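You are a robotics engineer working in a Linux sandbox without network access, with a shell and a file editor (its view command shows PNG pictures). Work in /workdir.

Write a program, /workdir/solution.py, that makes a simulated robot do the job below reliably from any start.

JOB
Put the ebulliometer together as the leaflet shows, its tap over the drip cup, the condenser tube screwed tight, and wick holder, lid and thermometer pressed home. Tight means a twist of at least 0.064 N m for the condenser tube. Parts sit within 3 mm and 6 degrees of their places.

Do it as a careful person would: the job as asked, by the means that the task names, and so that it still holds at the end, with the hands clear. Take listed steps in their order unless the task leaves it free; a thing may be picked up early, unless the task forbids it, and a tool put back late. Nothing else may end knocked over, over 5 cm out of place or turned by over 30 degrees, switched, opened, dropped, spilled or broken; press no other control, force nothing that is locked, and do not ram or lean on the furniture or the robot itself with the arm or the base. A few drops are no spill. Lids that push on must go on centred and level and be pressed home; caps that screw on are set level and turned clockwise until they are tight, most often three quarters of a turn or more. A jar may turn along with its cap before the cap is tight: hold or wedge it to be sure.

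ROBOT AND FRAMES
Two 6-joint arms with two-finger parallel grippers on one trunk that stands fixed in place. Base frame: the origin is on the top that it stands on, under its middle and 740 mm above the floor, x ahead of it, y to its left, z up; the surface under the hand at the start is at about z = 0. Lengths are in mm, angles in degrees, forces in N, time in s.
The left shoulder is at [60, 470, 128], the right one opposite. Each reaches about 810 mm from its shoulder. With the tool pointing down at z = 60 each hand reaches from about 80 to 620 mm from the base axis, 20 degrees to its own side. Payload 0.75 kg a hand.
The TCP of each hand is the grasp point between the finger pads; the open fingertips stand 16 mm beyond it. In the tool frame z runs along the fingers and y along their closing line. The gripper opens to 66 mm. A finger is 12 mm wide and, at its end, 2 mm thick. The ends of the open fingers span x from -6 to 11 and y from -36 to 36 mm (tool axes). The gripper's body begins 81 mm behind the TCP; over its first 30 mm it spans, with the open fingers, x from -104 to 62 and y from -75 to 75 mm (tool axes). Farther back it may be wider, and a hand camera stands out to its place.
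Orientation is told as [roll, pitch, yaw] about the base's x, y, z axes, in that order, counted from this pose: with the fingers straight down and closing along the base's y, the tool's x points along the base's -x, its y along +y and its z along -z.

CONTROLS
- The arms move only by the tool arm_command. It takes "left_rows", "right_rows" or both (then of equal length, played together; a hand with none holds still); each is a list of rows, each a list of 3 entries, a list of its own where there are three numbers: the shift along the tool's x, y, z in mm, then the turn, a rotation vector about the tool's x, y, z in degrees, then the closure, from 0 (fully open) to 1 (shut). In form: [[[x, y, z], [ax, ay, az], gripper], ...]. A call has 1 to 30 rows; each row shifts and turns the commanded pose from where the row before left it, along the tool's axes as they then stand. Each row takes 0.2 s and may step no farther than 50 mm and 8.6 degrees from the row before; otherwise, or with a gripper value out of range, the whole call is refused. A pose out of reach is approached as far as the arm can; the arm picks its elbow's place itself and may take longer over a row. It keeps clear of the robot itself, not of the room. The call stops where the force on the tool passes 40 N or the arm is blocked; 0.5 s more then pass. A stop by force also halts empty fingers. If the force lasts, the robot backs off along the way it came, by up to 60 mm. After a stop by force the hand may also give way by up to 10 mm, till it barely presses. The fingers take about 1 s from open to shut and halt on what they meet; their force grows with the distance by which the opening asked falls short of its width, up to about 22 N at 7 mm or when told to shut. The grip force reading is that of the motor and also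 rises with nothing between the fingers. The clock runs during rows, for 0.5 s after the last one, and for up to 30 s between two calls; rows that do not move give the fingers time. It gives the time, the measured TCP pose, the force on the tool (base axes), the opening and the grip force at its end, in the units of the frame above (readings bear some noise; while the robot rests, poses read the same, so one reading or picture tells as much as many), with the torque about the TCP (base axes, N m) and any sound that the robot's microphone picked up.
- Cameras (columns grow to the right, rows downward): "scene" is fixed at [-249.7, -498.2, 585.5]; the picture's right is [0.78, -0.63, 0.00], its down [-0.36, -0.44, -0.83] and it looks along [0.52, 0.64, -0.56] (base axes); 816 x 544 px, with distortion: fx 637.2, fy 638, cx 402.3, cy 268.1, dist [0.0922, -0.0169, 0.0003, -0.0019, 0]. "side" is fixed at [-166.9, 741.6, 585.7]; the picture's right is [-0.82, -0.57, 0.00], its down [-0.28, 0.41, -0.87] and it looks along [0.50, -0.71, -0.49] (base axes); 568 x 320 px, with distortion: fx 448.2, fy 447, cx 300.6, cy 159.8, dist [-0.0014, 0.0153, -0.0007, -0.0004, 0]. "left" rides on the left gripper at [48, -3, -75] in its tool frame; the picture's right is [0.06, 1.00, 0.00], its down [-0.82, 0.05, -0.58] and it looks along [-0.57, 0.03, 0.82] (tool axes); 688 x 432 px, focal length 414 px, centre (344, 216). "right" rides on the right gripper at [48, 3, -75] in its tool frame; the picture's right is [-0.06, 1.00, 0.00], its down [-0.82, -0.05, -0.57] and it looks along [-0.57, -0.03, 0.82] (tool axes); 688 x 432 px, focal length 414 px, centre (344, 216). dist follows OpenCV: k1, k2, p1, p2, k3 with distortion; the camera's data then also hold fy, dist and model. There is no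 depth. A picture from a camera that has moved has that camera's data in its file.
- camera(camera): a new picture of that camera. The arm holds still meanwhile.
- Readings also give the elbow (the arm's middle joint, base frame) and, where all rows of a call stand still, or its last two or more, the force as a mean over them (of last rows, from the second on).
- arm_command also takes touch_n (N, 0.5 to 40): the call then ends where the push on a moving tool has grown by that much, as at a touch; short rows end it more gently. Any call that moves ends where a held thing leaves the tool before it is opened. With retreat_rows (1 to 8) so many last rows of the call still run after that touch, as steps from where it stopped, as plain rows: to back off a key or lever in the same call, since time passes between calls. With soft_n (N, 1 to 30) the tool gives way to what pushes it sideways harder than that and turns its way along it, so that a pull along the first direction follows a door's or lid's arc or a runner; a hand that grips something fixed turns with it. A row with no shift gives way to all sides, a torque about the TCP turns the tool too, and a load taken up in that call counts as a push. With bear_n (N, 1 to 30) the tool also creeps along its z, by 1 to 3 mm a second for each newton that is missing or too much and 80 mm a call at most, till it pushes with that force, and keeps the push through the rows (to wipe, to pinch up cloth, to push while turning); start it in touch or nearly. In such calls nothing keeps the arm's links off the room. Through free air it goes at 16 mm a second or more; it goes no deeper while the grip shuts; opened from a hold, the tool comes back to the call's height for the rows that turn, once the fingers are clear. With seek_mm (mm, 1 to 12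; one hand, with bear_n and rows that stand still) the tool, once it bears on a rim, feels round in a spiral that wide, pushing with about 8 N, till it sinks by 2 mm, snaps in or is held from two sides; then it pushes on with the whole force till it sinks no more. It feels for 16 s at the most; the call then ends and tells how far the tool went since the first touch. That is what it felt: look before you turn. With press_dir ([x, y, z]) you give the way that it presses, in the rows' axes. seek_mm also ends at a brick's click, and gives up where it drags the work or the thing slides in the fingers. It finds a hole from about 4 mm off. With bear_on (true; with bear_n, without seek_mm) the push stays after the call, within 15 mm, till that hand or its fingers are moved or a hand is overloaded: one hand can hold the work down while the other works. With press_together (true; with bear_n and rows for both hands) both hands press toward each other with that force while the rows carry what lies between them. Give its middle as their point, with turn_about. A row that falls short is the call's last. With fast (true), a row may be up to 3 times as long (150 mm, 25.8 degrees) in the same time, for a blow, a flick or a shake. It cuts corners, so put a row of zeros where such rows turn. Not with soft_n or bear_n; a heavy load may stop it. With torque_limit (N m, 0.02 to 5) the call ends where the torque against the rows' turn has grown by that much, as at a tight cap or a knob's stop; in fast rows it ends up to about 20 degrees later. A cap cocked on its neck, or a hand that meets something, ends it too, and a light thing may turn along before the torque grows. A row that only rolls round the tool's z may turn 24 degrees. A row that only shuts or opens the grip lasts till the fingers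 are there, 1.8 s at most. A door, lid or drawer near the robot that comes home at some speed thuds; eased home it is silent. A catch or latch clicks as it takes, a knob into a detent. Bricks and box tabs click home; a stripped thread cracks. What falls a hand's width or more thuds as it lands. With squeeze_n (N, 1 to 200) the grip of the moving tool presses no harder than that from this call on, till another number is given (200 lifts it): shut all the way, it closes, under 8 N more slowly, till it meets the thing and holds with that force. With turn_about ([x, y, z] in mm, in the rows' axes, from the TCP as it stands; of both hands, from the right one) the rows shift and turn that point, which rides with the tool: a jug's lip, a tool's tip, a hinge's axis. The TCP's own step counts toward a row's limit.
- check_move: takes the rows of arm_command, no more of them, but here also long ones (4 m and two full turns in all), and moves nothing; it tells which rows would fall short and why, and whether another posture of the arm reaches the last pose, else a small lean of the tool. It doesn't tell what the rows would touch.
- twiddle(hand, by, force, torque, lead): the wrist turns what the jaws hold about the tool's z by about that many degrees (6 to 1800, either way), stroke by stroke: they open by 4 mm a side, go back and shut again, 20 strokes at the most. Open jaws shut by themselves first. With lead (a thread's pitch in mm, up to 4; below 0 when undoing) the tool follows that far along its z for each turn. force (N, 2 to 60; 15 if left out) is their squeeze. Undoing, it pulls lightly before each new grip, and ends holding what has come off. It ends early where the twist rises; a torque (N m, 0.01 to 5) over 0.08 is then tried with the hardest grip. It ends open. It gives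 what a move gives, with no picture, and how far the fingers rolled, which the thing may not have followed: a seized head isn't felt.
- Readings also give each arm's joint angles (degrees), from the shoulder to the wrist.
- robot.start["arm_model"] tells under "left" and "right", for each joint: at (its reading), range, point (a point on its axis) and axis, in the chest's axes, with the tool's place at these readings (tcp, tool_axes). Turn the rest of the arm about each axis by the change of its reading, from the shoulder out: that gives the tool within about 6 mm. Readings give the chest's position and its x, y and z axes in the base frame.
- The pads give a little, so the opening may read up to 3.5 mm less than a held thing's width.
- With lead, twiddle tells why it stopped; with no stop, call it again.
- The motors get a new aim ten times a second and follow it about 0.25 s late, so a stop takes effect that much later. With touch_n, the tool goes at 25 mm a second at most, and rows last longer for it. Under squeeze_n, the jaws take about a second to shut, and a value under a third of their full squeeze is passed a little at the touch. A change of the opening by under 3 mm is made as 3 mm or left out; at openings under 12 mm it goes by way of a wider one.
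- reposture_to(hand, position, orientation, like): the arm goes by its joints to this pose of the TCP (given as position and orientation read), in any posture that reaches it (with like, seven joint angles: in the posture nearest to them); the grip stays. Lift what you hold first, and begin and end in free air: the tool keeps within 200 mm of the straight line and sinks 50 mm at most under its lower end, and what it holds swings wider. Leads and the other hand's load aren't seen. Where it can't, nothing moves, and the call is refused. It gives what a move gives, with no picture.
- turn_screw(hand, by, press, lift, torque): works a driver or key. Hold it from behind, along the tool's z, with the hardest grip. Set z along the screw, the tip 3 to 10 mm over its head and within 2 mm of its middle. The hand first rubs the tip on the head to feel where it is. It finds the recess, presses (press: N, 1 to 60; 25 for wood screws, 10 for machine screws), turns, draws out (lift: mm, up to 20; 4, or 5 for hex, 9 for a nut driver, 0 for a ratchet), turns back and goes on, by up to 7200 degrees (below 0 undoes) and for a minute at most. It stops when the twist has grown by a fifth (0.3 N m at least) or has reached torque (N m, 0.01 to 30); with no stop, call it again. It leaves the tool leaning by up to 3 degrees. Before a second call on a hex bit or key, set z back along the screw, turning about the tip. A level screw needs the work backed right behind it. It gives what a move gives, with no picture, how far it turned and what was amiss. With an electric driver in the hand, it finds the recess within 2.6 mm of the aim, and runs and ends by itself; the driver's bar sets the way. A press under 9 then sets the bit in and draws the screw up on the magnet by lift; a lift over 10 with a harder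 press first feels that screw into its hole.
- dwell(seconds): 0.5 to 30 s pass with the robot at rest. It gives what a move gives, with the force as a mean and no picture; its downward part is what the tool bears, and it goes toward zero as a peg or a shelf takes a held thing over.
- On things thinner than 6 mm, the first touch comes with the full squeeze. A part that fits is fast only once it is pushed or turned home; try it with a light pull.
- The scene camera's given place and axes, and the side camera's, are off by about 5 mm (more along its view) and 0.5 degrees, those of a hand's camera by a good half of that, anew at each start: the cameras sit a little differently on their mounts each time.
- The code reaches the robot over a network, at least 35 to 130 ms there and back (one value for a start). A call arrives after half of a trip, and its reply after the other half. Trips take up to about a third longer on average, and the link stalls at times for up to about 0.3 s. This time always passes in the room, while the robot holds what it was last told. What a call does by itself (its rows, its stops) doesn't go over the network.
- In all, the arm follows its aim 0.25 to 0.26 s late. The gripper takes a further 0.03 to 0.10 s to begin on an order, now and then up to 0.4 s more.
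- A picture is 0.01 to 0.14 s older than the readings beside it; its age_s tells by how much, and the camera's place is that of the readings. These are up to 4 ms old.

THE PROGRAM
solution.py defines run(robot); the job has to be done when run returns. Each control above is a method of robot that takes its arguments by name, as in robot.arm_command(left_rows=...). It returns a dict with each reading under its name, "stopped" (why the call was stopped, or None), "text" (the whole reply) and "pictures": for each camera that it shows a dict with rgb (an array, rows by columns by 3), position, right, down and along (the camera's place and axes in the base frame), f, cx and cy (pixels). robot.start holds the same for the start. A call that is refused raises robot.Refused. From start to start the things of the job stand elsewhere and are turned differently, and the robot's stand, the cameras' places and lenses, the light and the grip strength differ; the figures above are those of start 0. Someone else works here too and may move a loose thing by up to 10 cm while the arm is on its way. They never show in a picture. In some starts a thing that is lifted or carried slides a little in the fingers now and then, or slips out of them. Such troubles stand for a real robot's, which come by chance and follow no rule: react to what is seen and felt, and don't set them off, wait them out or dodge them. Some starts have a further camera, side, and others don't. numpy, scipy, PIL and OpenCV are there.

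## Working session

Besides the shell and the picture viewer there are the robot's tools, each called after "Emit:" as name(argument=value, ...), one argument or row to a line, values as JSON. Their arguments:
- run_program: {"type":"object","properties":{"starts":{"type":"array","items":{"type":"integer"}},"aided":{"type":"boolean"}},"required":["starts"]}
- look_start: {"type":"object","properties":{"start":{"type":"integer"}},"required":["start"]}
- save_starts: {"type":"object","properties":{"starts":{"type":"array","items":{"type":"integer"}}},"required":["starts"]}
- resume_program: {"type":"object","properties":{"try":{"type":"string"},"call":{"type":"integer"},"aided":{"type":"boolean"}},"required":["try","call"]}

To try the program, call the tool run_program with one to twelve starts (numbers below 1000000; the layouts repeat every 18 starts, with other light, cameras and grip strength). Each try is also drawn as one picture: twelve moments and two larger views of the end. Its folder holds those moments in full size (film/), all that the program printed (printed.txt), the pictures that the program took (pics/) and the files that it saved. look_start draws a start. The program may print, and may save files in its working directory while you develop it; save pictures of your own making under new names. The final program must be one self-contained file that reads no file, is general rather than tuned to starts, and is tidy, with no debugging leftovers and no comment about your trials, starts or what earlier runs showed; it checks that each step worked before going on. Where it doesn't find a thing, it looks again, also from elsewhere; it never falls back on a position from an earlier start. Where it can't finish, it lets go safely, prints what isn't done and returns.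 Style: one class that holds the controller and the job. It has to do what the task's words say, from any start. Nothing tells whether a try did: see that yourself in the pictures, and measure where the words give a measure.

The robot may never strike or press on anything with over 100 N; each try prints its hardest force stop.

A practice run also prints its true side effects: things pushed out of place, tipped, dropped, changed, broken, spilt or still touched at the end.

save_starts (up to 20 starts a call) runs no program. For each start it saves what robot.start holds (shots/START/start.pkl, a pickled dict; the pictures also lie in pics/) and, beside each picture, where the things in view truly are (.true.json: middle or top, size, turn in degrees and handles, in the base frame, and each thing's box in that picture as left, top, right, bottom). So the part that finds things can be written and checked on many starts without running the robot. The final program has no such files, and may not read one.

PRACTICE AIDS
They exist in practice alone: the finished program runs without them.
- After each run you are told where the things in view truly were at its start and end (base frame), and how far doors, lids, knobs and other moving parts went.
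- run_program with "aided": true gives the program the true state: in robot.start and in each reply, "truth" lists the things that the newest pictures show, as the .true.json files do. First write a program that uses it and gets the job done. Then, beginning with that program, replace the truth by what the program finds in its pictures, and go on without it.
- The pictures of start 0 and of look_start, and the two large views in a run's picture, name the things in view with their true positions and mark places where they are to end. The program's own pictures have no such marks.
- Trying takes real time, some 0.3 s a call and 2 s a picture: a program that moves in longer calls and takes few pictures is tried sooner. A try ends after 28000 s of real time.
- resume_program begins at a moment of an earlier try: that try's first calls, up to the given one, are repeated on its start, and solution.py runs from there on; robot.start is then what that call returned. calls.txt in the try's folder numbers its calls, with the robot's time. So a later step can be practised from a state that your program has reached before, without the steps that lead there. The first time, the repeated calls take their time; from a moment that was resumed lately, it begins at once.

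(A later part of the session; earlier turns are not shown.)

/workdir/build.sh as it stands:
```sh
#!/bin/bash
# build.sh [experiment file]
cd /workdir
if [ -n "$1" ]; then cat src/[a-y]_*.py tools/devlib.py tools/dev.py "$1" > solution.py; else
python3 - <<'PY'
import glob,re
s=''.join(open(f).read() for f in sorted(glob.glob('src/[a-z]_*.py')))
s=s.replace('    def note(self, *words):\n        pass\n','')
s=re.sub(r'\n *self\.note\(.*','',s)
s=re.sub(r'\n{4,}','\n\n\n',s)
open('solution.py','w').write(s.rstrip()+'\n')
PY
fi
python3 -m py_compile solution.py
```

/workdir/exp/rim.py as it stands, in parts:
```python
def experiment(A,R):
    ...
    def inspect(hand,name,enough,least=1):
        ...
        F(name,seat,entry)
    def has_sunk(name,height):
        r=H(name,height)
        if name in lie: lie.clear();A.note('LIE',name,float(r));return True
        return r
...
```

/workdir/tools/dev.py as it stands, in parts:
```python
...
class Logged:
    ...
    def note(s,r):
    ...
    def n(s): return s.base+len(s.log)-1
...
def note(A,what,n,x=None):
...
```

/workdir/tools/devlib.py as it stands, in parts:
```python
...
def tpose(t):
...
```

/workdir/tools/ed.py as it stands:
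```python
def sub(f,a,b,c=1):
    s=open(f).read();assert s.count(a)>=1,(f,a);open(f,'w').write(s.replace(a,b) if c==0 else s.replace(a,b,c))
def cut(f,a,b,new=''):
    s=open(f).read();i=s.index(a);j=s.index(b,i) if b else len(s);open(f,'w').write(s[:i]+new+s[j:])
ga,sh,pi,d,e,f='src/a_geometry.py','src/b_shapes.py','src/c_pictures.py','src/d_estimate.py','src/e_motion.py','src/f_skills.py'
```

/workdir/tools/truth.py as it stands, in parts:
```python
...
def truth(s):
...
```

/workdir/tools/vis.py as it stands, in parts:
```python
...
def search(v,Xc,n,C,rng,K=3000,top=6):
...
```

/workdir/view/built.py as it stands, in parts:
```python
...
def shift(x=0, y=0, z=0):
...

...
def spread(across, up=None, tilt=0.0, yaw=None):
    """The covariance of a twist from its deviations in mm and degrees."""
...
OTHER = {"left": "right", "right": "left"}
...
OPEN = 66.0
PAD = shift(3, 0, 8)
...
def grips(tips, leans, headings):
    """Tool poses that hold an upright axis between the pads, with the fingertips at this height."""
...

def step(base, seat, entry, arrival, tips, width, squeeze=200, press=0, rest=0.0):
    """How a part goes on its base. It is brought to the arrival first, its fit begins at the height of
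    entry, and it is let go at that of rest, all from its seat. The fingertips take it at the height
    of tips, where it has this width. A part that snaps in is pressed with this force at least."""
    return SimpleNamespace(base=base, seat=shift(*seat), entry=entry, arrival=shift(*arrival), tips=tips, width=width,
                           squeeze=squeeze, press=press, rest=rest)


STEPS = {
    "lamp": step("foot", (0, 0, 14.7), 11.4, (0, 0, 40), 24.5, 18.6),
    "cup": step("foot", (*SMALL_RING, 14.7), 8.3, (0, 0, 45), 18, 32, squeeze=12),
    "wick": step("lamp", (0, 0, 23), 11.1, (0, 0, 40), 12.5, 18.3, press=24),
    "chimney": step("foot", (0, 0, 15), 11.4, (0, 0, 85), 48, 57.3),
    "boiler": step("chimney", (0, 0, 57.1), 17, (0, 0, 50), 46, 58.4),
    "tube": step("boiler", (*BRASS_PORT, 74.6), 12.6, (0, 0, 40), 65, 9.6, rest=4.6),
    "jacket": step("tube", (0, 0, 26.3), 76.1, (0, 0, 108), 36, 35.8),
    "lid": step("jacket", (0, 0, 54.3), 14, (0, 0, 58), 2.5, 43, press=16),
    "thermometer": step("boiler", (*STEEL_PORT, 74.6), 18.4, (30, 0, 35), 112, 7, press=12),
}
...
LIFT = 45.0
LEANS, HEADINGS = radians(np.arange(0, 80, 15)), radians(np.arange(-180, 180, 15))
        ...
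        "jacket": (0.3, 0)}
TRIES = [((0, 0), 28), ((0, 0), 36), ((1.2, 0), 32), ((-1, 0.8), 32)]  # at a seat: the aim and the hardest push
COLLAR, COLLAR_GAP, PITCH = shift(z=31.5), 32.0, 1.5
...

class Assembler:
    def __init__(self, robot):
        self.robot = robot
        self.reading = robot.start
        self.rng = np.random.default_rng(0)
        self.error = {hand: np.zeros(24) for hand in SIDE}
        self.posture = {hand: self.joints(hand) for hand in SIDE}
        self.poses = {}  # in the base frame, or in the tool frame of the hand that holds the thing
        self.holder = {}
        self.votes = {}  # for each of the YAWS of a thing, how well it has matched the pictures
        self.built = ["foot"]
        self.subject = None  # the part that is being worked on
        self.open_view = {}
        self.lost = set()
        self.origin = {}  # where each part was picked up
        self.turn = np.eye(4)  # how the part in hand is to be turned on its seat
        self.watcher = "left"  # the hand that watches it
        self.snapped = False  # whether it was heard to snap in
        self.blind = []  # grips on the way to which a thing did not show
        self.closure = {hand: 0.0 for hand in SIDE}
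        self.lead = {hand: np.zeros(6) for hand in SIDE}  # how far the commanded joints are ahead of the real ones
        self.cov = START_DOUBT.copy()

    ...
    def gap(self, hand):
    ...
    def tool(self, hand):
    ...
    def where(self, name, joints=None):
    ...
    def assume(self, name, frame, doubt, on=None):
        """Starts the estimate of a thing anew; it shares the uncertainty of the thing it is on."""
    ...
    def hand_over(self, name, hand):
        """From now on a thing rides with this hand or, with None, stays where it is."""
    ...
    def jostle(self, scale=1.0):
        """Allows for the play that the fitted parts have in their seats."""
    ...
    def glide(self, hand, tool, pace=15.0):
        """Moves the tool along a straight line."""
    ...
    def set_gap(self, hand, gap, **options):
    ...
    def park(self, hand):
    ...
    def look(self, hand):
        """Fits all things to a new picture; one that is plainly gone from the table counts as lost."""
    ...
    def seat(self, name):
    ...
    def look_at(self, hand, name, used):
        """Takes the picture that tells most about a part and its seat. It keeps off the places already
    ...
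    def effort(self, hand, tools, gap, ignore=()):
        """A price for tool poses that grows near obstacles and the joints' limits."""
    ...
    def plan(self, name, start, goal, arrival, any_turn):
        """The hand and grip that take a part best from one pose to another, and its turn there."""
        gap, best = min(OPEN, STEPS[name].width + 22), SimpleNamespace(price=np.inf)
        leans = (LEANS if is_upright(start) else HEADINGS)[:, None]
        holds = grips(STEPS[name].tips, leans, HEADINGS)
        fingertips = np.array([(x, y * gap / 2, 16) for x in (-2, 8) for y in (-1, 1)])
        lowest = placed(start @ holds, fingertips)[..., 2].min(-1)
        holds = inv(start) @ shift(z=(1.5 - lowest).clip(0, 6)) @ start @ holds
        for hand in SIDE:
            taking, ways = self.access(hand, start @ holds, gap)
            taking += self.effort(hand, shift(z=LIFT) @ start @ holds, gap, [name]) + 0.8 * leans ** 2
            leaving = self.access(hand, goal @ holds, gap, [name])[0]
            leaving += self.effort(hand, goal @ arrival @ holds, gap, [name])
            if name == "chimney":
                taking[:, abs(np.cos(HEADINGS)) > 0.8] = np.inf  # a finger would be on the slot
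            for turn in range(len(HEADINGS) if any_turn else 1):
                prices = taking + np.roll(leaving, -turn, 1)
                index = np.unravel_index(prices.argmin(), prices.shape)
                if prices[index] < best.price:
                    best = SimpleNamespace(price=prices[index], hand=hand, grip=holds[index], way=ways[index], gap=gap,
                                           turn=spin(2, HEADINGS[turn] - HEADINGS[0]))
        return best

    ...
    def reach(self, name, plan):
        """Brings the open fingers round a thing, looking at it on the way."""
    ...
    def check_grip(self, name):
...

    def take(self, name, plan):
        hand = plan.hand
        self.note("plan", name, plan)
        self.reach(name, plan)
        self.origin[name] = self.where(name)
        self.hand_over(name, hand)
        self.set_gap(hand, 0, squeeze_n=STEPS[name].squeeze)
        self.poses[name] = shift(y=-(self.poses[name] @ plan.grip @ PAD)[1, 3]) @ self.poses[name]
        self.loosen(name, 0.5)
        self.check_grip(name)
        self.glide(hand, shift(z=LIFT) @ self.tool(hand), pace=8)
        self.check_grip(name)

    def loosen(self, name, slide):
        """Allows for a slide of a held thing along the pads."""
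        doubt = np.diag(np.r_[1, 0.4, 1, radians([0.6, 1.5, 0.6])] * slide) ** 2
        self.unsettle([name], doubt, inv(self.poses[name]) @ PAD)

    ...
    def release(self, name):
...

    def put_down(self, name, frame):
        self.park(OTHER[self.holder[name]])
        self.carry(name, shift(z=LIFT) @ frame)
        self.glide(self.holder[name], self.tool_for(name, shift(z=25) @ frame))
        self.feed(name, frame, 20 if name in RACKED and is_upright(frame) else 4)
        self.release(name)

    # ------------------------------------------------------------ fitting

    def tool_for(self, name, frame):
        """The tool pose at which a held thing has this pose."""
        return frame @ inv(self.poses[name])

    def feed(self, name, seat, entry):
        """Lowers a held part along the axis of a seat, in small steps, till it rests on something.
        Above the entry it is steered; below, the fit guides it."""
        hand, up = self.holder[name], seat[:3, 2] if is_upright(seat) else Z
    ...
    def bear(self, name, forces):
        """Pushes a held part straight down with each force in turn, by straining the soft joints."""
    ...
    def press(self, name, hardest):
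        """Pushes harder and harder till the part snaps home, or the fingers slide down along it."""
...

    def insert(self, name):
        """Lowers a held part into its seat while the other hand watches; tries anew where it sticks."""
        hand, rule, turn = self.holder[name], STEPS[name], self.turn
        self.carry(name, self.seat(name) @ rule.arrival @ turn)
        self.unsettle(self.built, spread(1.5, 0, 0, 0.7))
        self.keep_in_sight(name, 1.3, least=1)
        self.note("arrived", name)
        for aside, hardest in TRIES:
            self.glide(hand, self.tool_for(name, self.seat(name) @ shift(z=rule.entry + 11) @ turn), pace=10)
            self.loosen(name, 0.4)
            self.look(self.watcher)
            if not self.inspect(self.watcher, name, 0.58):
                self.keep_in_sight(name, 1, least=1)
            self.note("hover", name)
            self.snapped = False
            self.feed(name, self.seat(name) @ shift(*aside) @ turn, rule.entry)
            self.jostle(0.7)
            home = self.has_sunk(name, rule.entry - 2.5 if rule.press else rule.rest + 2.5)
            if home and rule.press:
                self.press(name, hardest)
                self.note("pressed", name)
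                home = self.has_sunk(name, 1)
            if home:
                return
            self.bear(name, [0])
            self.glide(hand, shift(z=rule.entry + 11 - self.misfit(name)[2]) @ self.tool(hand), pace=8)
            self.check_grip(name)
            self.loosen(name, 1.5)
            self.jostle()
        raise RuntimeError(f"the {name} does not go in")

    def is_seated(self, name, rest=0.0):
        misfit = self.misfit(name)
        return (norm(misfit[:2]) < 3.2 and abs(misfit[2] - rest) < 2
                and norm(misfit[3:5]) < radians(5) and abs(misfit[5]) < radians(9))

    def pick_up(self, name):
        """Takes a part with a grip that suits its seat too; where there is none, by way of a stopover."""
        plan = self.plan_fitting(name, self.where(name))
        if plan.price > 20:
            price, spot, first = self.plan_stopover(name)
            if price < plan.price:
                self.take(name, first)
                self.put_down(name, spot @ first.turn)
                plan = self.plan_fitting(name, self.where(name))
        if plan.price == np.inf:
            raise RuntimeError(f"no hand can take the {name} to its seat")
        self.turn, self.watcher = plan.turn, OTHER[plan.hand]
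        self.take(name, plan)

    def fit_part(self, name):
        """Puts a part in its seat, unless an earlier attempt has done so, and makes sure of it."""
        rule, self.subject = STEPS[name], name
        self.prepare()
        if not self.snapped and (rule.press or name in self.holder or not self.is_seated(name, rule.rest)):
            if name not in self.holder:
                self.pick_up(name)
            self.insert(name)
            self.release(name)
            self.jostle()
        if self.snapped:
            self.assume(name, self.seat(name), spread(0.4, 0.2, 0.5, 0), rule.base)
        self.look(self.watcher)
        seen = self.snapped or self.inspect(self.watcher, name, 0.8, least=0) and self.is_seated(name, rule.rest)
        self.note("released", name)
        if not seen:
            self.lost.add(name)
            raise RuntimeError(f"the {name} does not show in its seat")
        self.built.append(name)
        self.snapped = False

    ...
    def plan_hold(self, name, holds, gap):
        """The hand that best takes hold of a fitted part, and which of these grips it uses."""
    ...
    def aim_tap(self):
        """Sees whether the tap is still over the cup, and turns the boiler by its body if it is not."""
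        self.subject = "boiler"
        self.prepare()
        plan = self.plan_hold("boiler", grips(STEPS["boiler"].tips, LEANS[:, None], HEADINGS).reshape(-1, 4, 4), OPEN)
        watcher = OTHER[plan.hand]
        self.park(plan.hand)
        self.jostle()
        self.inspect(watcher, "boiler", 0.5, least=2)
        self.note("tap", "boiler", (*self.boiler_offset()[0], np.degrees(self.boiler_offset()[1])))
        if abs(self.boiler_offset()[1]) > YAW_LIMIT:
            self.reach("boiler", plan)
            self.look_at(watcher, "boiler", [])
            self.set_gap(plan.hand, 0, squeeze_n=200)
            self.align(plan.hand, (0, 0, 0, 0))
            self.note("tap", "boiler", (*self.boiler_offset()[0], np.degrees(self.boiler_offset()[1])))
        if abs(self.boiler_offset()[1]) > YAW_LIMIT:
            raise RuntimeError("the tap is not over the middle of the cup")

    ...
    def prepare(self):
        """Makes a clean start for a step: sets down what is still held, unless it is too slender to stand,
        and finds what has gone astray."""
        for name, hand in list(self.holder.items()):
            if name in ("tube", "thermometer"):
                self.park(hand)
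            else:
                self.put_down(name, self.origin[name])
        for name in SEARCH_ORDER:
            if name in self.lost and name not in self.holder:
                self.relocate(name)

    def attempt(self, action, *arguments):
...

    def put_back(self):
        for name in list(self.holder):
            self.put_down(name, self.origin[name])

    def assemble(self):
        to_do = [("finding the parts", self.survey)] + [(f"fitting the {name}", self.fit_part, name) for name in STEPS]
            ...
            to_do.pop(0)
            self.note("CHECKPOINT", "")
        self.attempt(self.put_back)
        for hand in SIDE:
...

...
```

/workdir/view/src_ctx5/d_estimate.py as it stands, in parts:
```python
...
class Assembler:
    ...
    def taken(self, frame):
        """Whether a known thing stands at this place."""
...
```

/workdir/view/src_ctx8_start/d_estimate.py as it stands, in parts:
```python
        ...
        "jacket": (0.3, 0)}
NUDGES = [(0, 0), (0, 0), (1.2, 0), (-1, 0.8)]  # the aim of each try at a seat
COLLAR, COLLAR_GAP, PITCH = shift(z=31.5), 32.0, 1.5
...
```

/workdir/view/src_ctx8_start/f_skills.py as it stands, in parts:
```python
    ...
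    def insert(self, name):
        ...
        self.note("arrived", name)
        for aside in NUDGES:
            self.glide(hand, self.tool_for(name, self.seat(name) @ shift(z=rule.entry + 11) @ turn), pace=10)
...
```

```bash
cd /workdir && python3 - <<'EOF'
exec(open('tools/ed.py').read())
sub(d,'''TRIES = [((0, 0), 28), ((0, 0), 36), ((1.2, 0), 32), ((-1, 0.8), 32)]  # at a seat: the aim and the hardest push''',
'''NUDGES = [(0, 0), (0, 0), (1.2, 0), (-1, 0.8)]  # the aim of each try at a seat''')
sub(d,'''        self.turn = np.eye(4)  # how the part in hand is to be turned on its seat
''','''        self.grip = np.eye(4)  # how the part in hand was taken
        self.turn = np.eye(4)  # how it is to be turned on its seat
''')
sub(sh,'''press=0, rest=0.0):
    """How a part goes on its base. It is brought to the arrival first, its fit begins at the height of
    entry, and it is let go at that of rest, all from its seat. The fingertips take it at the height
    of tips, where it has this width. A part that snaps in is pressed with this force at least."""''',
'''press=0, rest=2.5):
    """How a part goes on its base. It is brought to the arrival first, its fit begins at the height of
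    entry, and it stands by itself below that of rest, all from its seat. The fingertips take it at the
    height of tips, where it has this width. A part that snaps in is pressed with this force at least."""''')
sub(sh,'press=24)','press=24, rest=8.6)')
sub(sh,'rest=4.6)','rest=7.1)')
sub(sh,'press=16)','press=16, rest=11.5)')
sub(sh,'press=12)','press=12, rest=15.9)')
cut(f,'    def take(self, name, plan):','    def loosen(','''    def clasp(self, name, plan):
        self.hand_over(name, plan.hand)
        self.set_gap(plan.hand, 0, squeeze_n=STEPS[name].squeeze)
        self.poses[name] = shift(y=-(self.poses[name] @ plan.grip @ PAD)[1, 3]) @ self.poses[name]
        self.loosen(name, 0.5)
        self.check_grip(name)

    def take(self, name, plan):
        self.note("plan", name, plan)
        self.reach(name, plan)
        self.origin[name], self.grip = self.where(name), plan.grip
        self.clasp(name, plan)
        self.glide(plan.hand, shift(z=LIFT) @ self.tool(plan.hand), pace=8)
        self.check_grip(name)

''')
sub(f,'''    # ------------------------------------------------------------ fitting
''','''    def put_back(self, name):
        """Sets a held part down where it was taken. Where the hand cannot make up for its slide in the
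        fingers, it is left to right itself."""
        hand, frame = self.holder[name], self.origin[name]
        self.park(OTHER[hand])
        if self.effort(hand, self.tool_for(name, frame)[None], self.gap(hand), [name])[0] == np.inf:
            frame = frame @ self.grip @ self.poses[name]
            self.lost.add(name)
        self.put_down(name, frame)

    # ------------------------------------------------------------ fitting
''')
sub(f,'''        self.park(OTHER[self.holder[name]])
''','')
cut(f,'    def has_sunk(','    def insert(','''    def has_sunk(self, name):
        """Whether a held part has snapped in, or is seen to be so far down that it would stand by itself."""
        if self.snapped:
            return True
        self.loosen(name, 1)
        self.look(self.watcher)
        sure = self.inspect(self.watcher, name, 2, least=0)
        self.note("fed", name)
        return sure and self.misfit(name)[2] < STEPS[name].rest

''')
sub(f,'for aside, hardest in TRIES:','for aside in NUDGES:')
cut(f,'            home = self.has_sunk(name, rule.entry - 2.5','            self.bear(name, [0])','''            sunk = self.has_sunk(name)
            if sunk and rule.press:
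                self.press(name, 28)
                self.note("pressed", name)
                sunk = self.has_sunk(name)
            if sunk:
                return
''')
cut(f,'    def is_seated(','    def pick_up(','''    def is_seated(self, name, height=2.0):
        misfit = self.misfit(name)
        return (norm(misfit[:2]) < 3.2 and -2 < misfit[2] < height
                and norm(misfit[3:5]) < radians(5) and abs(misfit[5]) < radians(9))

    def check_seat(self, name, height):
        self.look(self.watcher)
        seen = self.snapped or self.inspect(self.watcher, name, 0.8, least=0) and self.is_seated(name, height)
        self.note("released", name)
        if not seen:
            self.lost.add(name)
            raise RuntimeError(f"the {name} does not show in its seat")

    def press_anew(self, name):
        """Takes a fresh grip on a part that stands in its seat without having snapped in, and presses harder."""
        self.check_seat(name, STEPS[name].rest)
        plan = self.plan_hold(name, STEPS[name].tips, LEANS, min(OPEN, STEPS[name].width + 22))
        self.note("plan", name, plan)
        self.watcher = OTHER[plan.hand]
        self.reach(name, plan)
        self.look_at(self.watcher, name, [])
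        self.clasp(name, plan)
        self.press(name, 36)
        self.note("pressed", name)
        self.release(name)

''')
cut(f,'        if not self.snapped and (rule.press or name in self.holder','        self.built.append(name)','''        if not self.snapped and (name in self.holder or not self.is_seated(name, rule.rest)):
            if name not in self.holder:
                self.pick_up(name)
            self.insert(name)
            self.release(name)
            self.jostle()
        if rule.press and not self.snapped:
            self.press_anew(name)
        if self.snapped:
            self.assume(name, self.seat(name), spread(0.4, 0.2, 0.5, 0), rule.base)
        self.check_seat(name, 1.5 if rule.press else rule.rest)
''')
sub(f,'''plan = self.plan_hold(name, STEPS[name].tips, LEANS, min(OPEN, STEPS[name].width + 22))''',
 '''plan = self.plan_hold(name, all_grips(name), open_gap(name))''')
sub(f,'''grips(STEPS["boiler"].tips, LEANS[:, None], HEADINGS).reshape(-1, 4, 4), OPEN)''','''all_grips("boiler"), OPEN)''')
sub(f,'min(OPEN, STEPS[name].width + 22)','open_gap(name)',0)
sub(d,'''

class Assembler:''','''

def all_grips(name):
    return grips(STEPS[name].tips, LEANS[:, None], HEADINGS).reshape(-1, 4, 4)


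def open_gap(name):
    """How far the fingers open round a part."""
    return min(OPEN, STEPS[name].width + 22)


class Assembler:''')
sub(f,'''            else:
                self.put_down(name, self.origin[name])
''','''            else:
                self.put_back(name)
''')
sub(f,'''    def put_back(self):
        for name in list(self.holder):
            self.put_down(name, self.origin[name])
''','''    def let_go(self):
        for name in list(self.holder):
            self.put_back(name)
''')
sub(f,'self.attempt(self.put_back)','self.attempt(self.let_go)')
sub('exp/rim.py','''def has_sunk(name,height):
        r=H(name,height)''','''def has_sunk(name):
        r=H(name)''')
EOF
grep -n "\.rest\|is_seated\|put_back" src/*.py tools/dev.py exp/*.py | cut -c1-160; cat tools/dev.py | head -60
```

```text
src/d_estimate.py:314:            self.restore(before)
src/d_estimate.py:320:            self.restore(after)
src/d_estimate.py:371:            self.restore(before)
src/d_estimate.py:372:        self.restore(best or before)
src/e_motion.py:227:            self.restore(before)
src/f_skills.py:36:            self.restore(before)
src/f_skills.py:208:    def put_back(self, name):
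src/f_skills.py:295:        return sure and self.misfit(name)[2] < STEPS[name].rest
src/f_skills.py:328:    def is_seated(self, name, height=2.0):
src/f_skills.py:335:        seen = self.snapped or self.inspect(self.watcher, name, 0.8, least=0) and self.is_seated(name, height)
src/f_skills.py:343:        self.check_seat(name, STEPS[name].rest)
src/f_skills.py:372:        if not self.snapped and (name in self.holder or not self.is_seated(name, rule.rest)):
src/f_skills.py:382:        self.check_seat(name, 1.5 if rule.press else rule.rest)
src/f_skills.py:478:        if not tight or not self.is_seated("tube"):
src/f_skills.py:522:                self.put_back(name)
src/f_skills.py:540:            self.put_back(name)


# ======== development harness
import pickle as _pk, time as _time, traceback as _tb, sys as _sys, os as _os
np.set_printoptions(precision=1,suppress=True,linewidth=200)
class Logged:
    def __init__(s,robot): s.r=robot;s.start=robot.start;s.Refused=robot.Refused;s.log=[('start',{},robot.start)];s.truth={};s.note(robot.start);s.base=0;s.notes=[]
    def note(s,r):
        for t in r.get('truth') or []:
            if t['name'] in TN: s.truth[TN[t['name']]]=t
    def __getattr__(s,k):
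        def call(**a):
            r=getattr(s.r,k)(**a);s.note(r);c=dict(r)
            if c.get('pictures'): c['pictures']={h:{**p,'rgb':cv2.imencode('.png',p['rgb'])[1]} for h,p in c['pictures'].items()}
            s.log.append((k,a,c))
            if r.get('stopped') or r.get('heard'): s.notes.append('#%d STOP %s HEARD %s'%(s.n(),r.get('stopped'),r.get('heard')))
            return r
        return call
    def n(s): return s.base+len(s.log)-1
    def save(s): _pk.dump(s.log,open('log.pkl','wb'));open('notes.txt','w').write('\n'.join(s.notes)+'\n')
def state_of(A):
    return _pk.dumps({k:v for k,v in vars(A).items() if k not in('robot','reading') and not callable(v)})
def checkpoint(A,label):
    R=A.robot;open('state_%d.pkl'%R.n(),'wb').write(state_of(A));R.notes.append('#%d CHECKPOINT %s'%(R.n(),label))
def resume(A,path):
    vars(A).update(_pk.load(open('/workdir/runs/'+path,'rb')));A.robot.base=int(path.split('_')[-1][:-4])
def true_misfit(R,n):
    b=STEPS[n].base
    if n not in R.truth or b not in R.truth: return ''
    o=inv(tpose(R.truth[b])@STEPS[n].seat)@tpose(R.truth[n]);d=(tpose(R.truth[n])-tpose(R.truth[b])@STEPS[n].seat)[:3,3]
    return 'T%s tilt %s yaw %.0f'%(d,R.truth[n]['tilt'],np.degrees(np.arctan2(o[1,0],o[0,0])))
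def note(A,what,n,x=None):
    if what=='CHECKPOINT': return checkpoint(A,str(A.built))
    R=A.robot;h=A.holder.get(n);s='#%d %.0fs %s %s '%(R.n(),_time.time()-R.t0,what,n)
    if what=='plan': s+='%s lean %.0f price %.1f way %s'%(x.hand,np.degrees(np.arctan2(x.grip[2,0],-x.grip[2,2])),x.price,x.way) if x.price<np.inf else 'NONE'
    elif n in STEPS and n in A.poses and STEPS[n].base in A.poses:
        m=A.misfit(n);s+='w%s a%s sd %.2f '%(A.seat(n)[:3,:3]@m[:3],np.degrees(m[3:]),A.doubt(A.misfit_slopes(n)))
        if what in('feed','bear'): s+='x %.1f '%x
        else: s+=true_misfit(R,n)+(' '+(x if isinstance(x,str) else str(np.round(x,2).tolist())) if x is not None else '')
        if h: s+=' F%s gap %.1f'%(np.array(A.reading.get(h+'_mean force') or A.reading[h+'_contact_force']),A.gap(h))
    else: s+=str(x)
    R.notes.append(s);open('notes.txt','w').write('\n'.join(R.notes)+'\n')
Assembler.note=note
_obs=Assembler.observe_all
def observe_all(A,v):
    f=_obs(A,v);R=A.robot
    if isinstance(R,Logged):
        R.notes.append('#%d   view %s '%(R.n(),v.hand[0])+' '.join('%s %.2f/%d'%(n[:4],x.support,x.count) for n,x in f.items() if x))
        if getattr(A,'drawing',0):
            R.records.append((len(R.log)-1,v.hand,v.joints,v.gaps,{h:e.copy() for h,e in A.error.items()},dict(A.poses),dict(A.holder),{n:x.support for n,x in f.items() if x}))
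    return f
Assembler.observe_all=observe_all
def run(robot):
    R=Logged(robot);A=Assembler(R);R.t0=_time.time();R.records=[]
    try: experiment(A,R)
    except Exception: _tb.print_exc(file=_sys.stdout)
    finally:
        R.save();_pk.dump(R.records,open('records.pkl','wb'))
```

```bash
cd /workdir && cat > exp/anew.py <<'EOF'
def experiment(A,R):
    s=A.survey
    def survey(): s();R.notes.clear();R.notes.append('#0 survey '+' '.join('%s %.0f'%(n[:4],norm((tpose(R.truth[n])-A.poses[n])[:3,3])) for n in A.poses if n in R.truth));A.drawing=2;A.lost and print('lost',A.lost)
    A.survey=survey
    rng=np.random.default_rng(int(R.start['left_position'][0]*1000+R.start['right_position'][0]*10))
    rim={rng.choice(['thermometer','wick','lid','none'])};lie=set()
    print('forced: no first press; rim',*rim)
    F,H,P=A.feed,A.has_sunk,A.press
    pressing=set()
    def feed(name,seat,entry):
        if name in rim and entry==STEPS[name].entry:
            rim.clear();lie.add(name);seat=seat@inv(A.turn)@shift(7)@A.turn;A.note('RIM',name)
        F(name,seat,entry)
    def has_sunk(name):
        r=H(name)
        if name in lie: lie.clear();pressing.add(name);A.note('LIE',name,float(r));return True
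        return r
    def press(name,hardest):
        if hardest==28 and name not in pressing: A.note('SKIP',name);return
        pressing.clear();P(name,hardest)
    A.feed,A.has_sunk,A.press=feed,has_sunk,press
    A.assemble()
EOF
./build.sh exp/anew.py
```

```text
(no output)
```

Emit:
run_program(
  starts=[113,114,116,118,119,120],
  aided=true,
)

```text
start 113: the program ran to its end; ended at 1092 s after 695 calls; force stops 1, the hardest at 40 N; side effects: none; picture: runs/031_start113/film.png
truly, at the start (base frame, mm): ebulliometer foot middle [201.0, 195.0, 13.0], turned -144.0 degrees; spirit lamp middle [162.0, -1.0, 17.0], turned -122.0 degrees; slotted chimney middle [382.0, 187.0, 38.0], turned -94.0 degrees; copper boiler middle [366.0, 303.0, 47.0], turned -90.0 degrees; cooling jacket middle [386.0, 43.0, 31.0], turned 161.0 degrees; drip cup middle [279.0, 340.0, 19.0], turned 14.0 degrees; wick holder middle [355.0, -49.0, 38.0], turned -108.0 degrees; condenser tube middle [335.0, -110.0, 74.0], turned -108.0 degrees; jacket lid middle [159.0, -236.0, 7.0], turned 103.0 degrees; thermometer middle [315.0, -172.0, 105.0], turned -108.0 degrees; thermometer holder middle [335.0, -110.0, 17.0], turned -108.0 degrees; ebulliometer leaflet middle [598.0, 204.0, 133.0], turned -92.0 degrees
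truly, at the end (base frame, mm): ebulliometer foot middle [201.0, 195.0, 13.0], turned -144.0 degrees; spirit lamp middle [213.0, 177.0, 32.0], turned 30.0 degrees; slotted chimney middle [213.0, 177.0, 53.0], turned -146.0 degrees; copper boiler middle [203.0, 192.0, 119.0], turned -142.0 degrees; cooling jacket middle [224.0, 186.0, 204.0], turned -127.0 degrees; drip cup middle [176.0, 228.0, 34.0], turned 115.0 degrees; condenser tube middle [224.0, 187.0, 199.0], turned -127.0 degrees; jacket lid middle [224.0, 186.0, 234.0], turned 85.0 degrees; thermometer middle [302.0, -240.0, 26.0], turned -171.0 degrees
forced: no first press; rim thermometer
Trying again: the thermometer or its seat does not show.
Trying again: the thermometer or its seat does not show.
Trying again: the thermometer or its seat does not show.
Trying again: the thermometer or its seat does not show.
Trying again: the thermometer or its seat does not show.
Not done: fitting the thermometer, setting the tap over the cup.

start 114: the program ran to its end; ended at 1255 s after 825 calls; force stops 0; side effects: none; picture: runs/031_start114/film.png
truly, at the start (base frame, mm): ebulliometer foot middle [295.0, 37.0, 13.0], turned -137.0 degrees; spirit lamp middle [423.0, 199.0, 17.0], turned 101.0 degrees; slotted chimney middle [246.0, 241.0, 38.0], turned -15.0 degrees; copper boiler middle [255.0, 372.0, 47.0], turned 102.0 degrees; cooling jacket middle [81.0, -23.0, 31.0], turned -88.0 degrees; drip cup middle [136.0, 275.0, 19.0], turned -112.0 degrees; wick holder middle [280.0, -117.0, 38.0], turned -104.0 degrees; condenser tube middle [264.0, -180.0, 74.0], turned -104.0 degrees; jacket lid middle [461.0, -220.0, 7.0], turned 84.0 degrees; thermometer middle [248.0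, -243.0, 105.0], turned -104.0 degrees; thermometer holder middle [264.0, -180.0, 17.0], turned -104.0 degrees; ebulliometer leaflet middle [619.0, 125.0, 133.0], turned -82.0 degrees
truly, at the end (base frame, mm): ebulliometer foot middle [295.0, 37.0, 13.0], turned -137.0 degrees; spirit lamp middle [310.0, 22.0, 32.0], turned 28.0 degrees; slotted chimney middle [309.0, 22.0, 53.0], turned -136.0 degrees; copper boiler middle [297.0, 34.0, 119.0], turned -137.0 degrees; cooling jacket middle [216.0, -5.0, 26.0], turned -37.0 degrees; drip cup middle [267.0, 66.0, 34.0], turned -166.0 degrees; condenser tube middle [318.0, 30.0, 199.0], turned -51.0 degrees; jacket lid middle [461.0, -220.0, 7.0], turned 84.0 degrees; thermometer middle [248.0, -244.0, 105.0], turned -104.0 degrees
forced: no first press; rim wick
Trying again: the wick does not show in its seat.
Trying again: the wick or its seat does not show.
Trying again: the right arm was stopped: stopped in row 15 (right hand): the held thing left the tool; the commanded pose is now the measured one.
Trying again: no hand can take the jacket to its seat.
Trying again: no hand can take the jacket to its seat.
Trying again: no hand can take the jacket to its seat.
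Trying again: no hand can take the jacket to its seat.
Not done: fitting the jacket, fitting the lid, fitting the thermometer, setting the tap over the cup.

start 116: the program ran to its end; ended at 1011 s after 688 calls; force stops 0; side effects: none; picture: runs/031_start116/film.png
truly, at the start (base frame, mm): ebulliometer foot middle [208.0, -5.0, 13.0], turned -133.0 degrees; spirit lamp middle [394.0, 98.0, 17.0], turned 54.0 degrees; slotted chimney middle [83.0, 255.0, 38.0], turned -33.0 degrees; copper boiler middle [372.0, 250.0, 47.0], turned -84.0 degrees; cooling jacket middle [38.0, -261.0, 31.0], turned 50.0 degrees; drip cup middle [230.0, 344.0, 19.0], turned -46.0 degrees; wick holder middle [357.0, -116.0, 38.0], turned -71.0 degrees; condenser tube middle [379.0, -177.0, 74.0], turned -71.0 degrees; jacket lid middle [261.0, -240.0, 7.0], turned 69.0 degrees; thermometer middle [401.0, -238.0, 105.0], turned -71.0 degrees; thermometer holder middle [379.0, -177.0, 17.0], turned -71.0 degrees; ebulliometer leaflet middle [572.0, 0.0, 133.0], turned -83.0 degrees
truly, at the end (base frame, mm): ebulliometer foot middle [208.0, -5.0, 13.0], turned -133.0 degrees; spirit lamp middle [223.0, -18.0, 32.0], turned 115.0 degrees; slotted chimney middle [222.0, -20.0, 53.0], turned -135.0 degrees; copper boiler middle [209.0, -8.0, 119.0], turned -137.0 degrees; cooling jacket middle [230.0, -12.0, 204.0], turned -76.0 degrees; drip cup middle [178.0, 23.0, 34.0], turned -148.0 degrees; wick holder middle [223.0, -18.0, 53.0], turned 76.0 degrees; condenser tube middle [230.0, -12.0, 199.0], turned 60.0 degrees; jacket lid middle [230.0, -12.0, 234.0], turned -179.0 degrees; thermometer middle [206.0, -33.0, 236.0], turned 79.0 degrees
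forced: no first press; rim thermometer
Trying again: the left arm was stopped: stopped in row 8 (left hand): the held thing left the tool; the commanded pose is now the measured one.
The ebulliometer is assembled.

start 118: the program ran to its end; ended at 1010 s after 667 calls; force stops 0; side effects: none; picture: runs/031_start118/film.png
truly, at the start (base frame, mm): ebulliometer foot middle [209.0, -12.0, 13.0], turned -78.0 degrees; spirit lamp middle [139.0, -154.0, 17.0], turned -45.0 degrees; slotted chimney middle [206.0, 252.0, 38.0], turned -92.0 degrees; copper boiler middle [361.0, 270.0, 47.0], turned 107.0 degrees; cooling jacket middle [296.0, -211.0, 31.0], turned -161.0 degrees; drip cup middle [397.0, 169.0, 19.0], turned -96.0 degrees; wick holder middle [405.0, -125.0, 38.0], turned -101.0 degrees; condenser tube middle [393.0, -189.0, 74.0], turned -101.0 degrees; jacket lid middle [346.0, -35.0, 7.0], turned -87.0 degrees; thermometer middle [381.0, -252.0, 105.0], turned -101.0 degrees; thermometer holder middle [393.0, -189.0, 17.0], turned -101.0 degrees; ebulliometer leaflet middle [565.0, 62.0, 133.0], turned -94.0 degrees
truly, at the end (base frame, mm): ebulliometer foot middle [209.0, -12.0, 13.0], turned -78.0 degrees; spirit lamp middle [229.0, -8.0, 32.0], turned -100.0 degrees; slotted chimney middle [229.0, -8.0, 53.0], turned -80.0 degrees; copper boiler middle [212.0, -11.0, 119.0], turned -77.0 degrees; cooling jacket middle [225.0, 5.0, 204.0], turned -64.0 degrees; drip cup middle [170.0, -20.0, 34.0], turned 177.0 degrees; wick holder middle [229.0, -8.0, 53.0], turned -46.0 degrees; condenser tube middle [225.0, 5.0, 199.0], turned 43.0 degrees; jacket lid middle [225.0, 5.0, 234.0], turned -50.0 degrees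; thermometer middle [234.0, -26.0, 236.0], turned 43.0 degrees
forced: no first press; rim wick
The ebulliometer is assembled.

start 119: the program ran to its end; ended at 1089 s after 741 calls; force stops 0; side effects: none; picture: runs/031_start119/film.png
truly, at the start (base frame, mm): ebulliometer foot middle [345.0, 61.0, 13.0], turned -177.0 degrees; spirit lamp middle [426.0, 327.0, 17.0], turned 154.0 degrees; slotted chimney middle [187.0, 166.0, 38.0], turned -133.0 degrees; copper boiler middle [349.0, 279.0, 47.0], turned -172.0 degrees; cooling jacket middle [199.0, -37.0, 31.0], turned 147.0 degrees; drip cup middle [257.0, 287.0, 19.0], turned -86.0 degrees; wick holder middle [447.0, -102.0, 38.0], turned -108.0 degrees; condenser tube middle [427.0, -164.0, 74.0], turned -108.0 degrees; jacket lid middle [128.0, -145.0, 7.0], turned -25.0 degrees; thermometer middle [407.0, -226.0, 105.0], turned -108.0 degrees; thermometer holder middle [427.0, -164.0, 17.0], turned -108.0 degrees; ebulliometer leaflet middle [626.0, 197.0, 133.0], turned -82.0 degrees
truly, at the end (base frame, mm): ebulliometer foot middle [345.0, 61.0, 13.0], turned -177.0 degrees; spirit lamp middle [346.0, 42.0, 32.0], turned -142.0 degrees; slotted chimney middle [345.0, 41.0, 53.0], turned -180.0 degrees; copper boiler middle [345.0, 58.0, 119.0], turned 180.0 degrees; cooling jacket middle [358.0, 41.0, 204.0], turned 113.0 degrees; drip cup middle [344.0, 102.0, 34.0], turned 113.0 degrees; wick holder middle [346.0, 42.0, 53.0], turned -41.0 degrees; condenser tube middle [358.0, 41.0, 199.0], turned 4.0 degrees; jacket lid middle [358.0, 41.0, 234.0], turned -134.0 degrees; thermometer middle [326.0, 42.0, 236.0], turned -125.0 degrees
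forced: no first press; rim none
Trying again: the cup does not show where it was.
Trying again: the thermometer does not show in its seat.
The ebulliometer is assembled.

start 120: the program ran to its end; ended at 1045 s after 617 calls; force stops 0; side effects: none; picture: runs/031_start120/film.png
truly, at the start (base frame, mm): ebulliometer foot middle [200.0, -97.0, 13.0], turned 67.0 degrees; spirit lamp middle [416.0, -88.0, 17.0], turned 21.0 degrees; slotted chimney middle [468.0, 84.0, 38.0], turned -94.0 degrees; copper boiler middle [381.0, 231.0, 47.0], turned -131.0 degrees; cooling jacket middle [332.0, 59.0, 31.0], turned -29.0 degrees; drip cup middle [268.0, 111.0, 19.0], turned 2.0 degrees; wick holder middle [280.0, -265.0, 38.0], turned -70.0 degrees; condenser tube middle [302.0, -326.0, 74.0], turned -70.0 degrees; jacket lid middle [462.0, -178.0, 7.0], turned 124.0 degrees; thermometer middle [325.0, -388.0, 105.0], turned -70.0 degrees; thermometer holder middle [302.0, -326.0, 17.0], turned -70.0 degrees; ebulliometer leaflet middle [634.0, -68.0, 133.0], turned -85.0 degrees
truly, at the end (base frame, mm): ebulliometer foot middle [200.0, -97.0, 13.0], turned 67.0 degrees; spirit lamp middle [183.0, -98.0, 34.0], turned 4.0 degrees; slotted chimney middle [468.0, 84.0, 38.0], turned -94.0 degrees; copper boiler middle [381.0, 231.0, 47.0], turned -131.0 degrees; cooling jacket middle [264.0, 106.0, 31.0], turned -29.0 degrees; drip cup middle [239.0, -115.0, 34.0], turned -66.0 degrees; wick holder middle [182.0, -126.0, 33.0], turned -23.0 degrees; condenser tube middle [302.0, -328.0, 74.0], turned -70.0 degrees; jacket lid middle [462.0, -178.0, 7.0], turned 124.0 degrees; thermometer middle [325.0, -389.0, 105.0], turned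 -70.0 degrees; thermometer holder middle [302.0, -328.0, 17.0], turned -70.0 degrees
forced: no first press; rim wick
Trying again: the lamp does not show where it was.
Trying again: the wick does not show in its seat.
Trying again: the wick does not show in its seat.
Trying again: the wick does not show in its seat.
Trying again: the wick or its seat does not show.
Trying again: the wick does not show where it was.
Not done: fitting the wick, fitting the chimney, fitting the boiler, fitting the tube, screwing the tube tight, fitting the jacket, fitting the lid, fitting the thermometer, setting the tap over the cup.
```

```bash
cd /workdir && f(){ grep -v " view " runs/031_start$1/notes.txt | grep -n " $2 \|TROUBLE\|STOP" | cut -d: -f2- | cut -c1-165; }; f 114 jacket | tail -14; echo; f 119 thermometer | grep -v " feed " | tail -22
```

```text
#237 635s TROUBLE  the wick does not show in its seat
#355 797s TROUBLE  the wick or its seat does not show
#518 STOP None HEARD snap
#724 1252s plan jacket right lean -45 price 2.0 way [  0.   0. -55.]
#740 STOP stopped in row 15 (right hand): the held thing left the tool; the commanded pose is now the measured one HEARD thud
#740 1267s TROUBLE  the right arm was stopped: stopped in row 15 (right hand): the held thing left the tool; the commanded pose is now the measured one
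#762 1294s refind jacket w[-172.7  248.5 -155.3] a[-57.2   3.8   0. ] sd 9.21 T[-102.   -35.  -176.3] tilt 108 yaw 14 0.42
#775 1319s refind jacket w[-382.9 -105.3 -155.6] a[-12.6  55.9   0. ] sd 10.88 T[-102.   -35.  -176.3] tilt 108 yaw 14 0.45
#824 1386s refind jacket w[ 375.3  275.8 -155.3] a[27.6 50.1  0. ] sd 11.14 T[-102.   -35.  -176.3] tilt 108 yaw 14 1.08
#824 1390s TROUBLE  no hand can take the jacket to its seat
#824 1394s TROUBLE  no hand can take the jacket to its seat
#824 1398s TROUBLE  no hand can take the jacket to its seat
#824 1402s TROUBLE  no hand can take the jacket to its seat

#639 1218s TROUBLE  the thermometer does not show in its seat
#655 1246s refind thermometer w[-161.   -63.3 -138.3] a[-18.3 -54.3   0. ] sd 1.27 T[ -77.   -91.  -153.6] tilt 92 yaw 72 1.95
#655 1246s plan thermometer right lean 90 price 5.6 way [  0.   0. -55.]
#674 1269s arrived thermometer w[-28.2  -0.7  42.3] a[-0.8  0.1  0. ] sd 0.99 T[-29.   -2.   43.4] tilt 1 yaw 56 F[-1.4 -5.9  0. ] gap 5.4
#684 1289s hover thermometer w[ 1.5  3.  30. ] a[-0.2 -0.   0. ] sd 0.75 T[ 1.   3.  30.4] tilt 0 yaw 56 F[ 0.4 -4.2  0.1] gap 5.4
#692 1297s bear thermometer w[ 0.3  0.8 11.1] a[-0.2  0.2  0. ] sd 0.75 x 8.0  F[-0.9  0.6  7.7] gap 5.4
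#696 1302s bear thermometer w[0.6 1.4 4.2] a[0.4 0.8 0. ] sd 0.75 x 8.0  F[0.3 1.3 8.9] gap 5.4
#697 1302s fed thermometer w[0.4 0.6 4.5] a[0.9 0.8 0. ] sd 1.38 T[-1.   2.   4.4] tilt 1 yaw 56 F[0.3 1.3 8.9] gap 5.4
#697 1302s SKIP thermometer w[0.4 0.6 4.5] a[0.9 0.8 0. ] sd 1.38 T[-1.   2.   4.4] tilt 1 yaw 56 F[0.3 1.3 8.9] gap 5.4
#697 1302s pressed thermometer w[0.4 0.6 4.5] a[0.9 0.8 0. ] sd 1.38 T[-1.   2.   4.4] tilt 1 yaw 56 F[0.3 1.3 8.9] gap 5.4
#698 1303s fed thermometer w[0.1 0.  4.3] a[1.2 0.6 0. ] sd 1.52 T[-1.   2.   4.4] tilt 1 yaw 56 F[0.3 1.3 8.9] gap 5.4
#699 1305s bear thermometer w[0.  0.1 4.3] a[1.3 0.6 0. ] sd 1.52 x 2.0  F[ 1.3 -5.8  2.5] gap 5.4
#700 1307s bear thermometer w[ 3.2 -0.8  4.8] a[0.6 0.6 0. ] sd 1.52 x 0.0  F[-1.8 -0.5  0.9] gap 5.4
#711 1319s released thermometer w[ 0.1 -0.2  4.8] a[ 0.1 -0.1  0. ] sd 0.78 T[0.  0.  5.4] tilt 0 yaw 55
#711 1319s plan thermometer left lean -75 price 0.4 way [ 48.   0. -22.]
#727 1338s bear thermometer w[0.5 0.5 4.6] a[ 0.1 -0.1  0. ] sd 1.95 x 12.0  F[ 2.  -0.5 10.1] gap 5.4
#728 STOP None HEARD snap
#728 1339s bear thermometer w[-0.   1.  -0.3] a[ 0.1 -0.8  0. ] sd 1.95 x 16.0  F[ 0.5 -4.5 15.1] gap 5.4
#728 1339s pressed thermometer w[-0.   1.  -0.3] a[ 0.1 -0.8  0. ] sd 1.95 T[1.  1.  0.4] tilt 1 yaw 55 F[ 0.5 -4.5 15.1] gap 5.4
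#729 1341s bear thermometer w[ 0.1  0.9 -0.2] a[-0.1 -0.6  0. ] sd 1.95 x 2.0  F[0.3 4.1 0.1] gap 5.4
#730 1343s bear thermometer w[ 0.2  1.  -0.2] a[-0.1 -0.6  0. ] sd 1.95 x 0.0  F[-1.4  0.8  0.1] gap 5.4
#734 1346s released thermometer w[-0. -0.  0.] a[ 0.1 -0.2  0. ] sd 0.43 T[0.  1.  0.4] tilt 0 yaw 55
```

View /workdir/runs/031_start114/film.png

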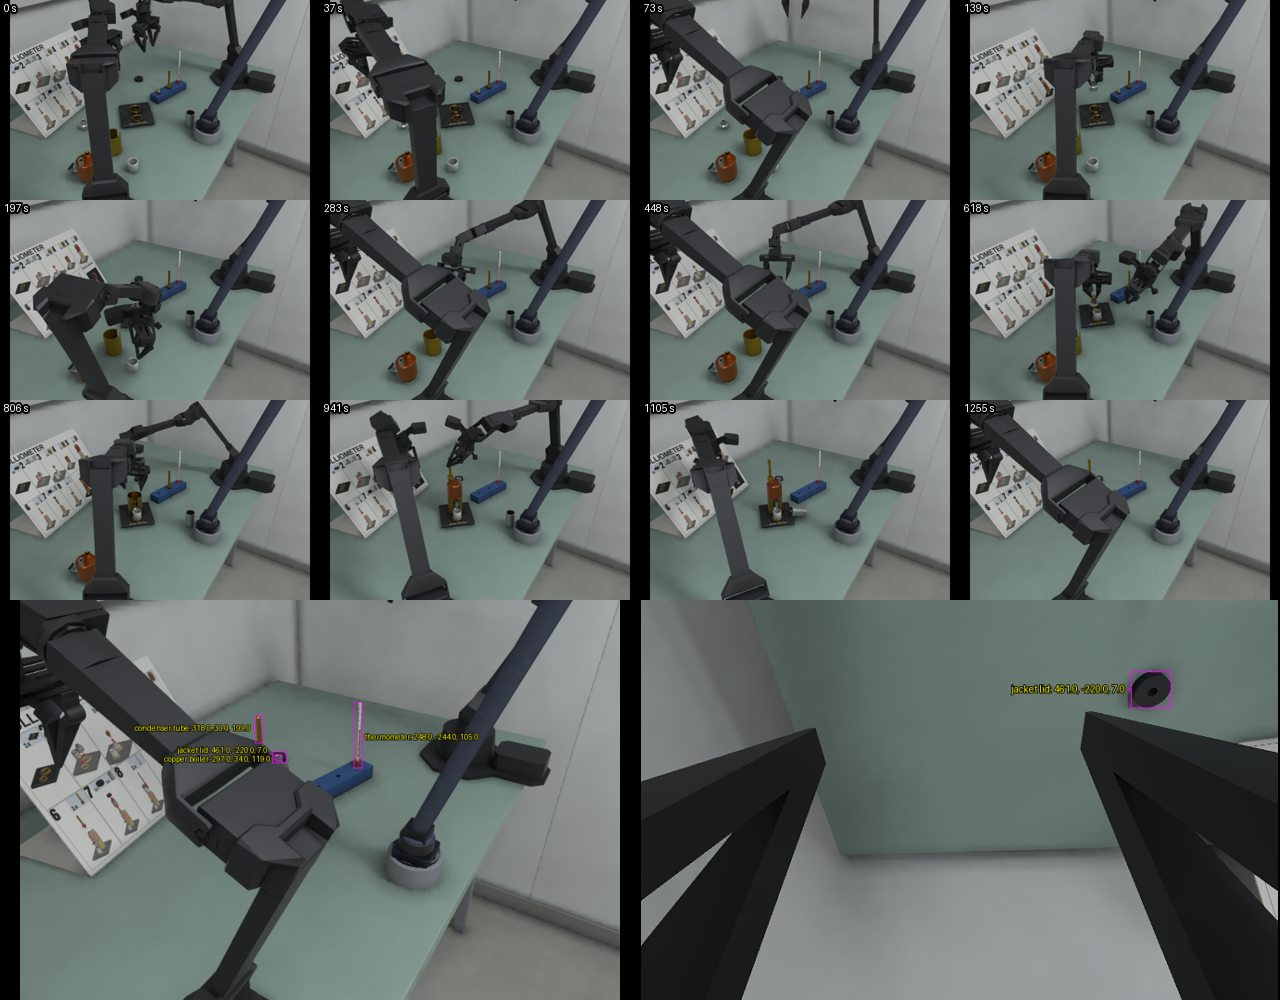

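```bash
cd /workdir && cat tools/devlib.py | head -40; python3 - <<'EOF'
import glob,re
for fn in sorted(glob.glob('/workdir/runs/0[12][0-9]_*/notes.txt')+glob.glob('/workdir/runs/03*/notes.txt')):
    L=open(fn).read().split('\n');out=[];drop=False
    for l in L:
        if 'left the tool' in l or 'do not hold' in l or 'thud' in l or 'not show in its seat' in l: drop=True
        m=re.search(r'refind (\w+) .*T(\[[^\]]*\]) tilt (\d+) yaw \S+ ([\d.]+)',l)
        if m and drop:
            k='%s t%s'%(m.group(1)[:4],m.group(3))
            if not out or out[-1][0]!=k: out.append([k,[]])
            out[-1][1].append(m.group(4))
        if 'CHECKPOINT' in l: drop=False
    if out:
        p=open(fn.replace('notes','printed')).read()
        print(fn.split('/')[-2][:3]+':'+fn.split('start')[1].split('/')[0],'OK' if 'is assembled' in p else 'fail' if 'Not done' in p else '?','; '.join(k+' '+v[-1] for k,v in out)[:110])
EOF
```

```text
TN={'ebulliometer foot':'foot','spirit lamp':'lamp','slotted chimney':'chimney','copper boiler':'boiler','cooling jacket':'jacket','drip cup':'cup','wick holder':'wick','condenser tube':'tube','jacket lid':'lid','thermometer':'thermometer','thermometer holder':'rack','ebulliometer leaflet':'leaflet'}
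def tpose(t):
    n=TN[t['name']];return pose([*t['centre'][:2],t['foot_top_z'][0]])@spin(2,radians(t['yaw']))@shift(y={'boiler':17,'foot':20}.get(n,0))
def draw(A,v,sc=1.5,flip=True):
    rgb=(v.colour@inv(OPPONENT.T)).clip(0,255);im=(255*(rgb[...,::-1]/255.)**.75).astype(np.uint8)
    im[~v.free,0]=np.maximum(im[~v.free,0],110);im=cv2.resize(im,None,fx=sc,fy=sc,interpolation=cv2.INTER_CUBIC);cam=A.frames(v.hand,v.joints[v.hand])[3]
    for n in A.poses:
        M=inv(cam)@A.where(n,v.joints);P,D=A.visible_edges(v,n,M)
        for q in project(v,placed(M,P)): cv2.circle(im,tuple(np.rint(((q+.5)*sc-.5)*8).astype(int)),7,(255,0,255),-1,cv2.LINE_AA,3)
    return np.ascontiguousarray(im[::-1,::-1]) if flip else im
def sheet(ims,cols=2,out='/workdir/view/a.png'):
    ims=list(ims);ims+=[0*ims[0]]*(-len(ims)%cols);cv2.imwrite(out,np.vstack([np.hstack(ims[i:i+cols]) for i in range(0,len(ims),cols)]))
020:33 fail cup t0 1.6; chim t90 1.5; tube t95 1.11
020:35 fail wick t0 0
020:39 fail cup t88 1.4; lid t180 1.32
020:40 fail lamp t90 0.3
020:42 fail chim t90 1.28; boil t129 0
020:43 OK lamp t0 1.08; boil t90 0.9; tube t95 1.66
020:44 OK lamp t120 0.85; cup t88 1.43; tube t95 1.31
020:46 fail lamp t0 1.95; cup t88 1.08; wick t60 0
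020:47 OK chim t90 1.4; tube t95 0.93; jack t90 1.17
020:49 OK wick t90 0.26; chim t90 1.46; tube t95 0.9
022:62 OK boil t0 1.11
022:63 OK tube t0 1.27
022:64 OK boil t0 1.26
022:65 OK chim t0 1.52
022:67 OK lamp t120 1.36; boil t90 1.16; jack t0 1.17
022:68 OK lamp t0 0.96; tube t0 1.2
022:69 OK tube t0 1.02
022:70 OK cup t0 1.6
022:75 OK cup t0 1.59; chim t0 1.66
022:76 OK cup t0 1.07
022:77 OK cup t0 1.2
023:66 OK jack t90 1.22
023:79 OK lamp t0 0.97
023:84 OK jack t90 1.39
025:101 OK lamp t0 1.11; lamp t90 1.17
029:113 fail lid t180 1.76
029:116 fail lamp t0 1.88
029:122 OK wick t90 1.03
030:114 fail lamp t0 1.46
031:114 fail wick t12 1.4; jack t108 1.08
031:116 OK lamp t122 1.29
031:119 OK ther t92 1.95
031:120 fail wick t90 1.26; jack t0 1.69; wick t10 1.55; wick t8 0.88
```

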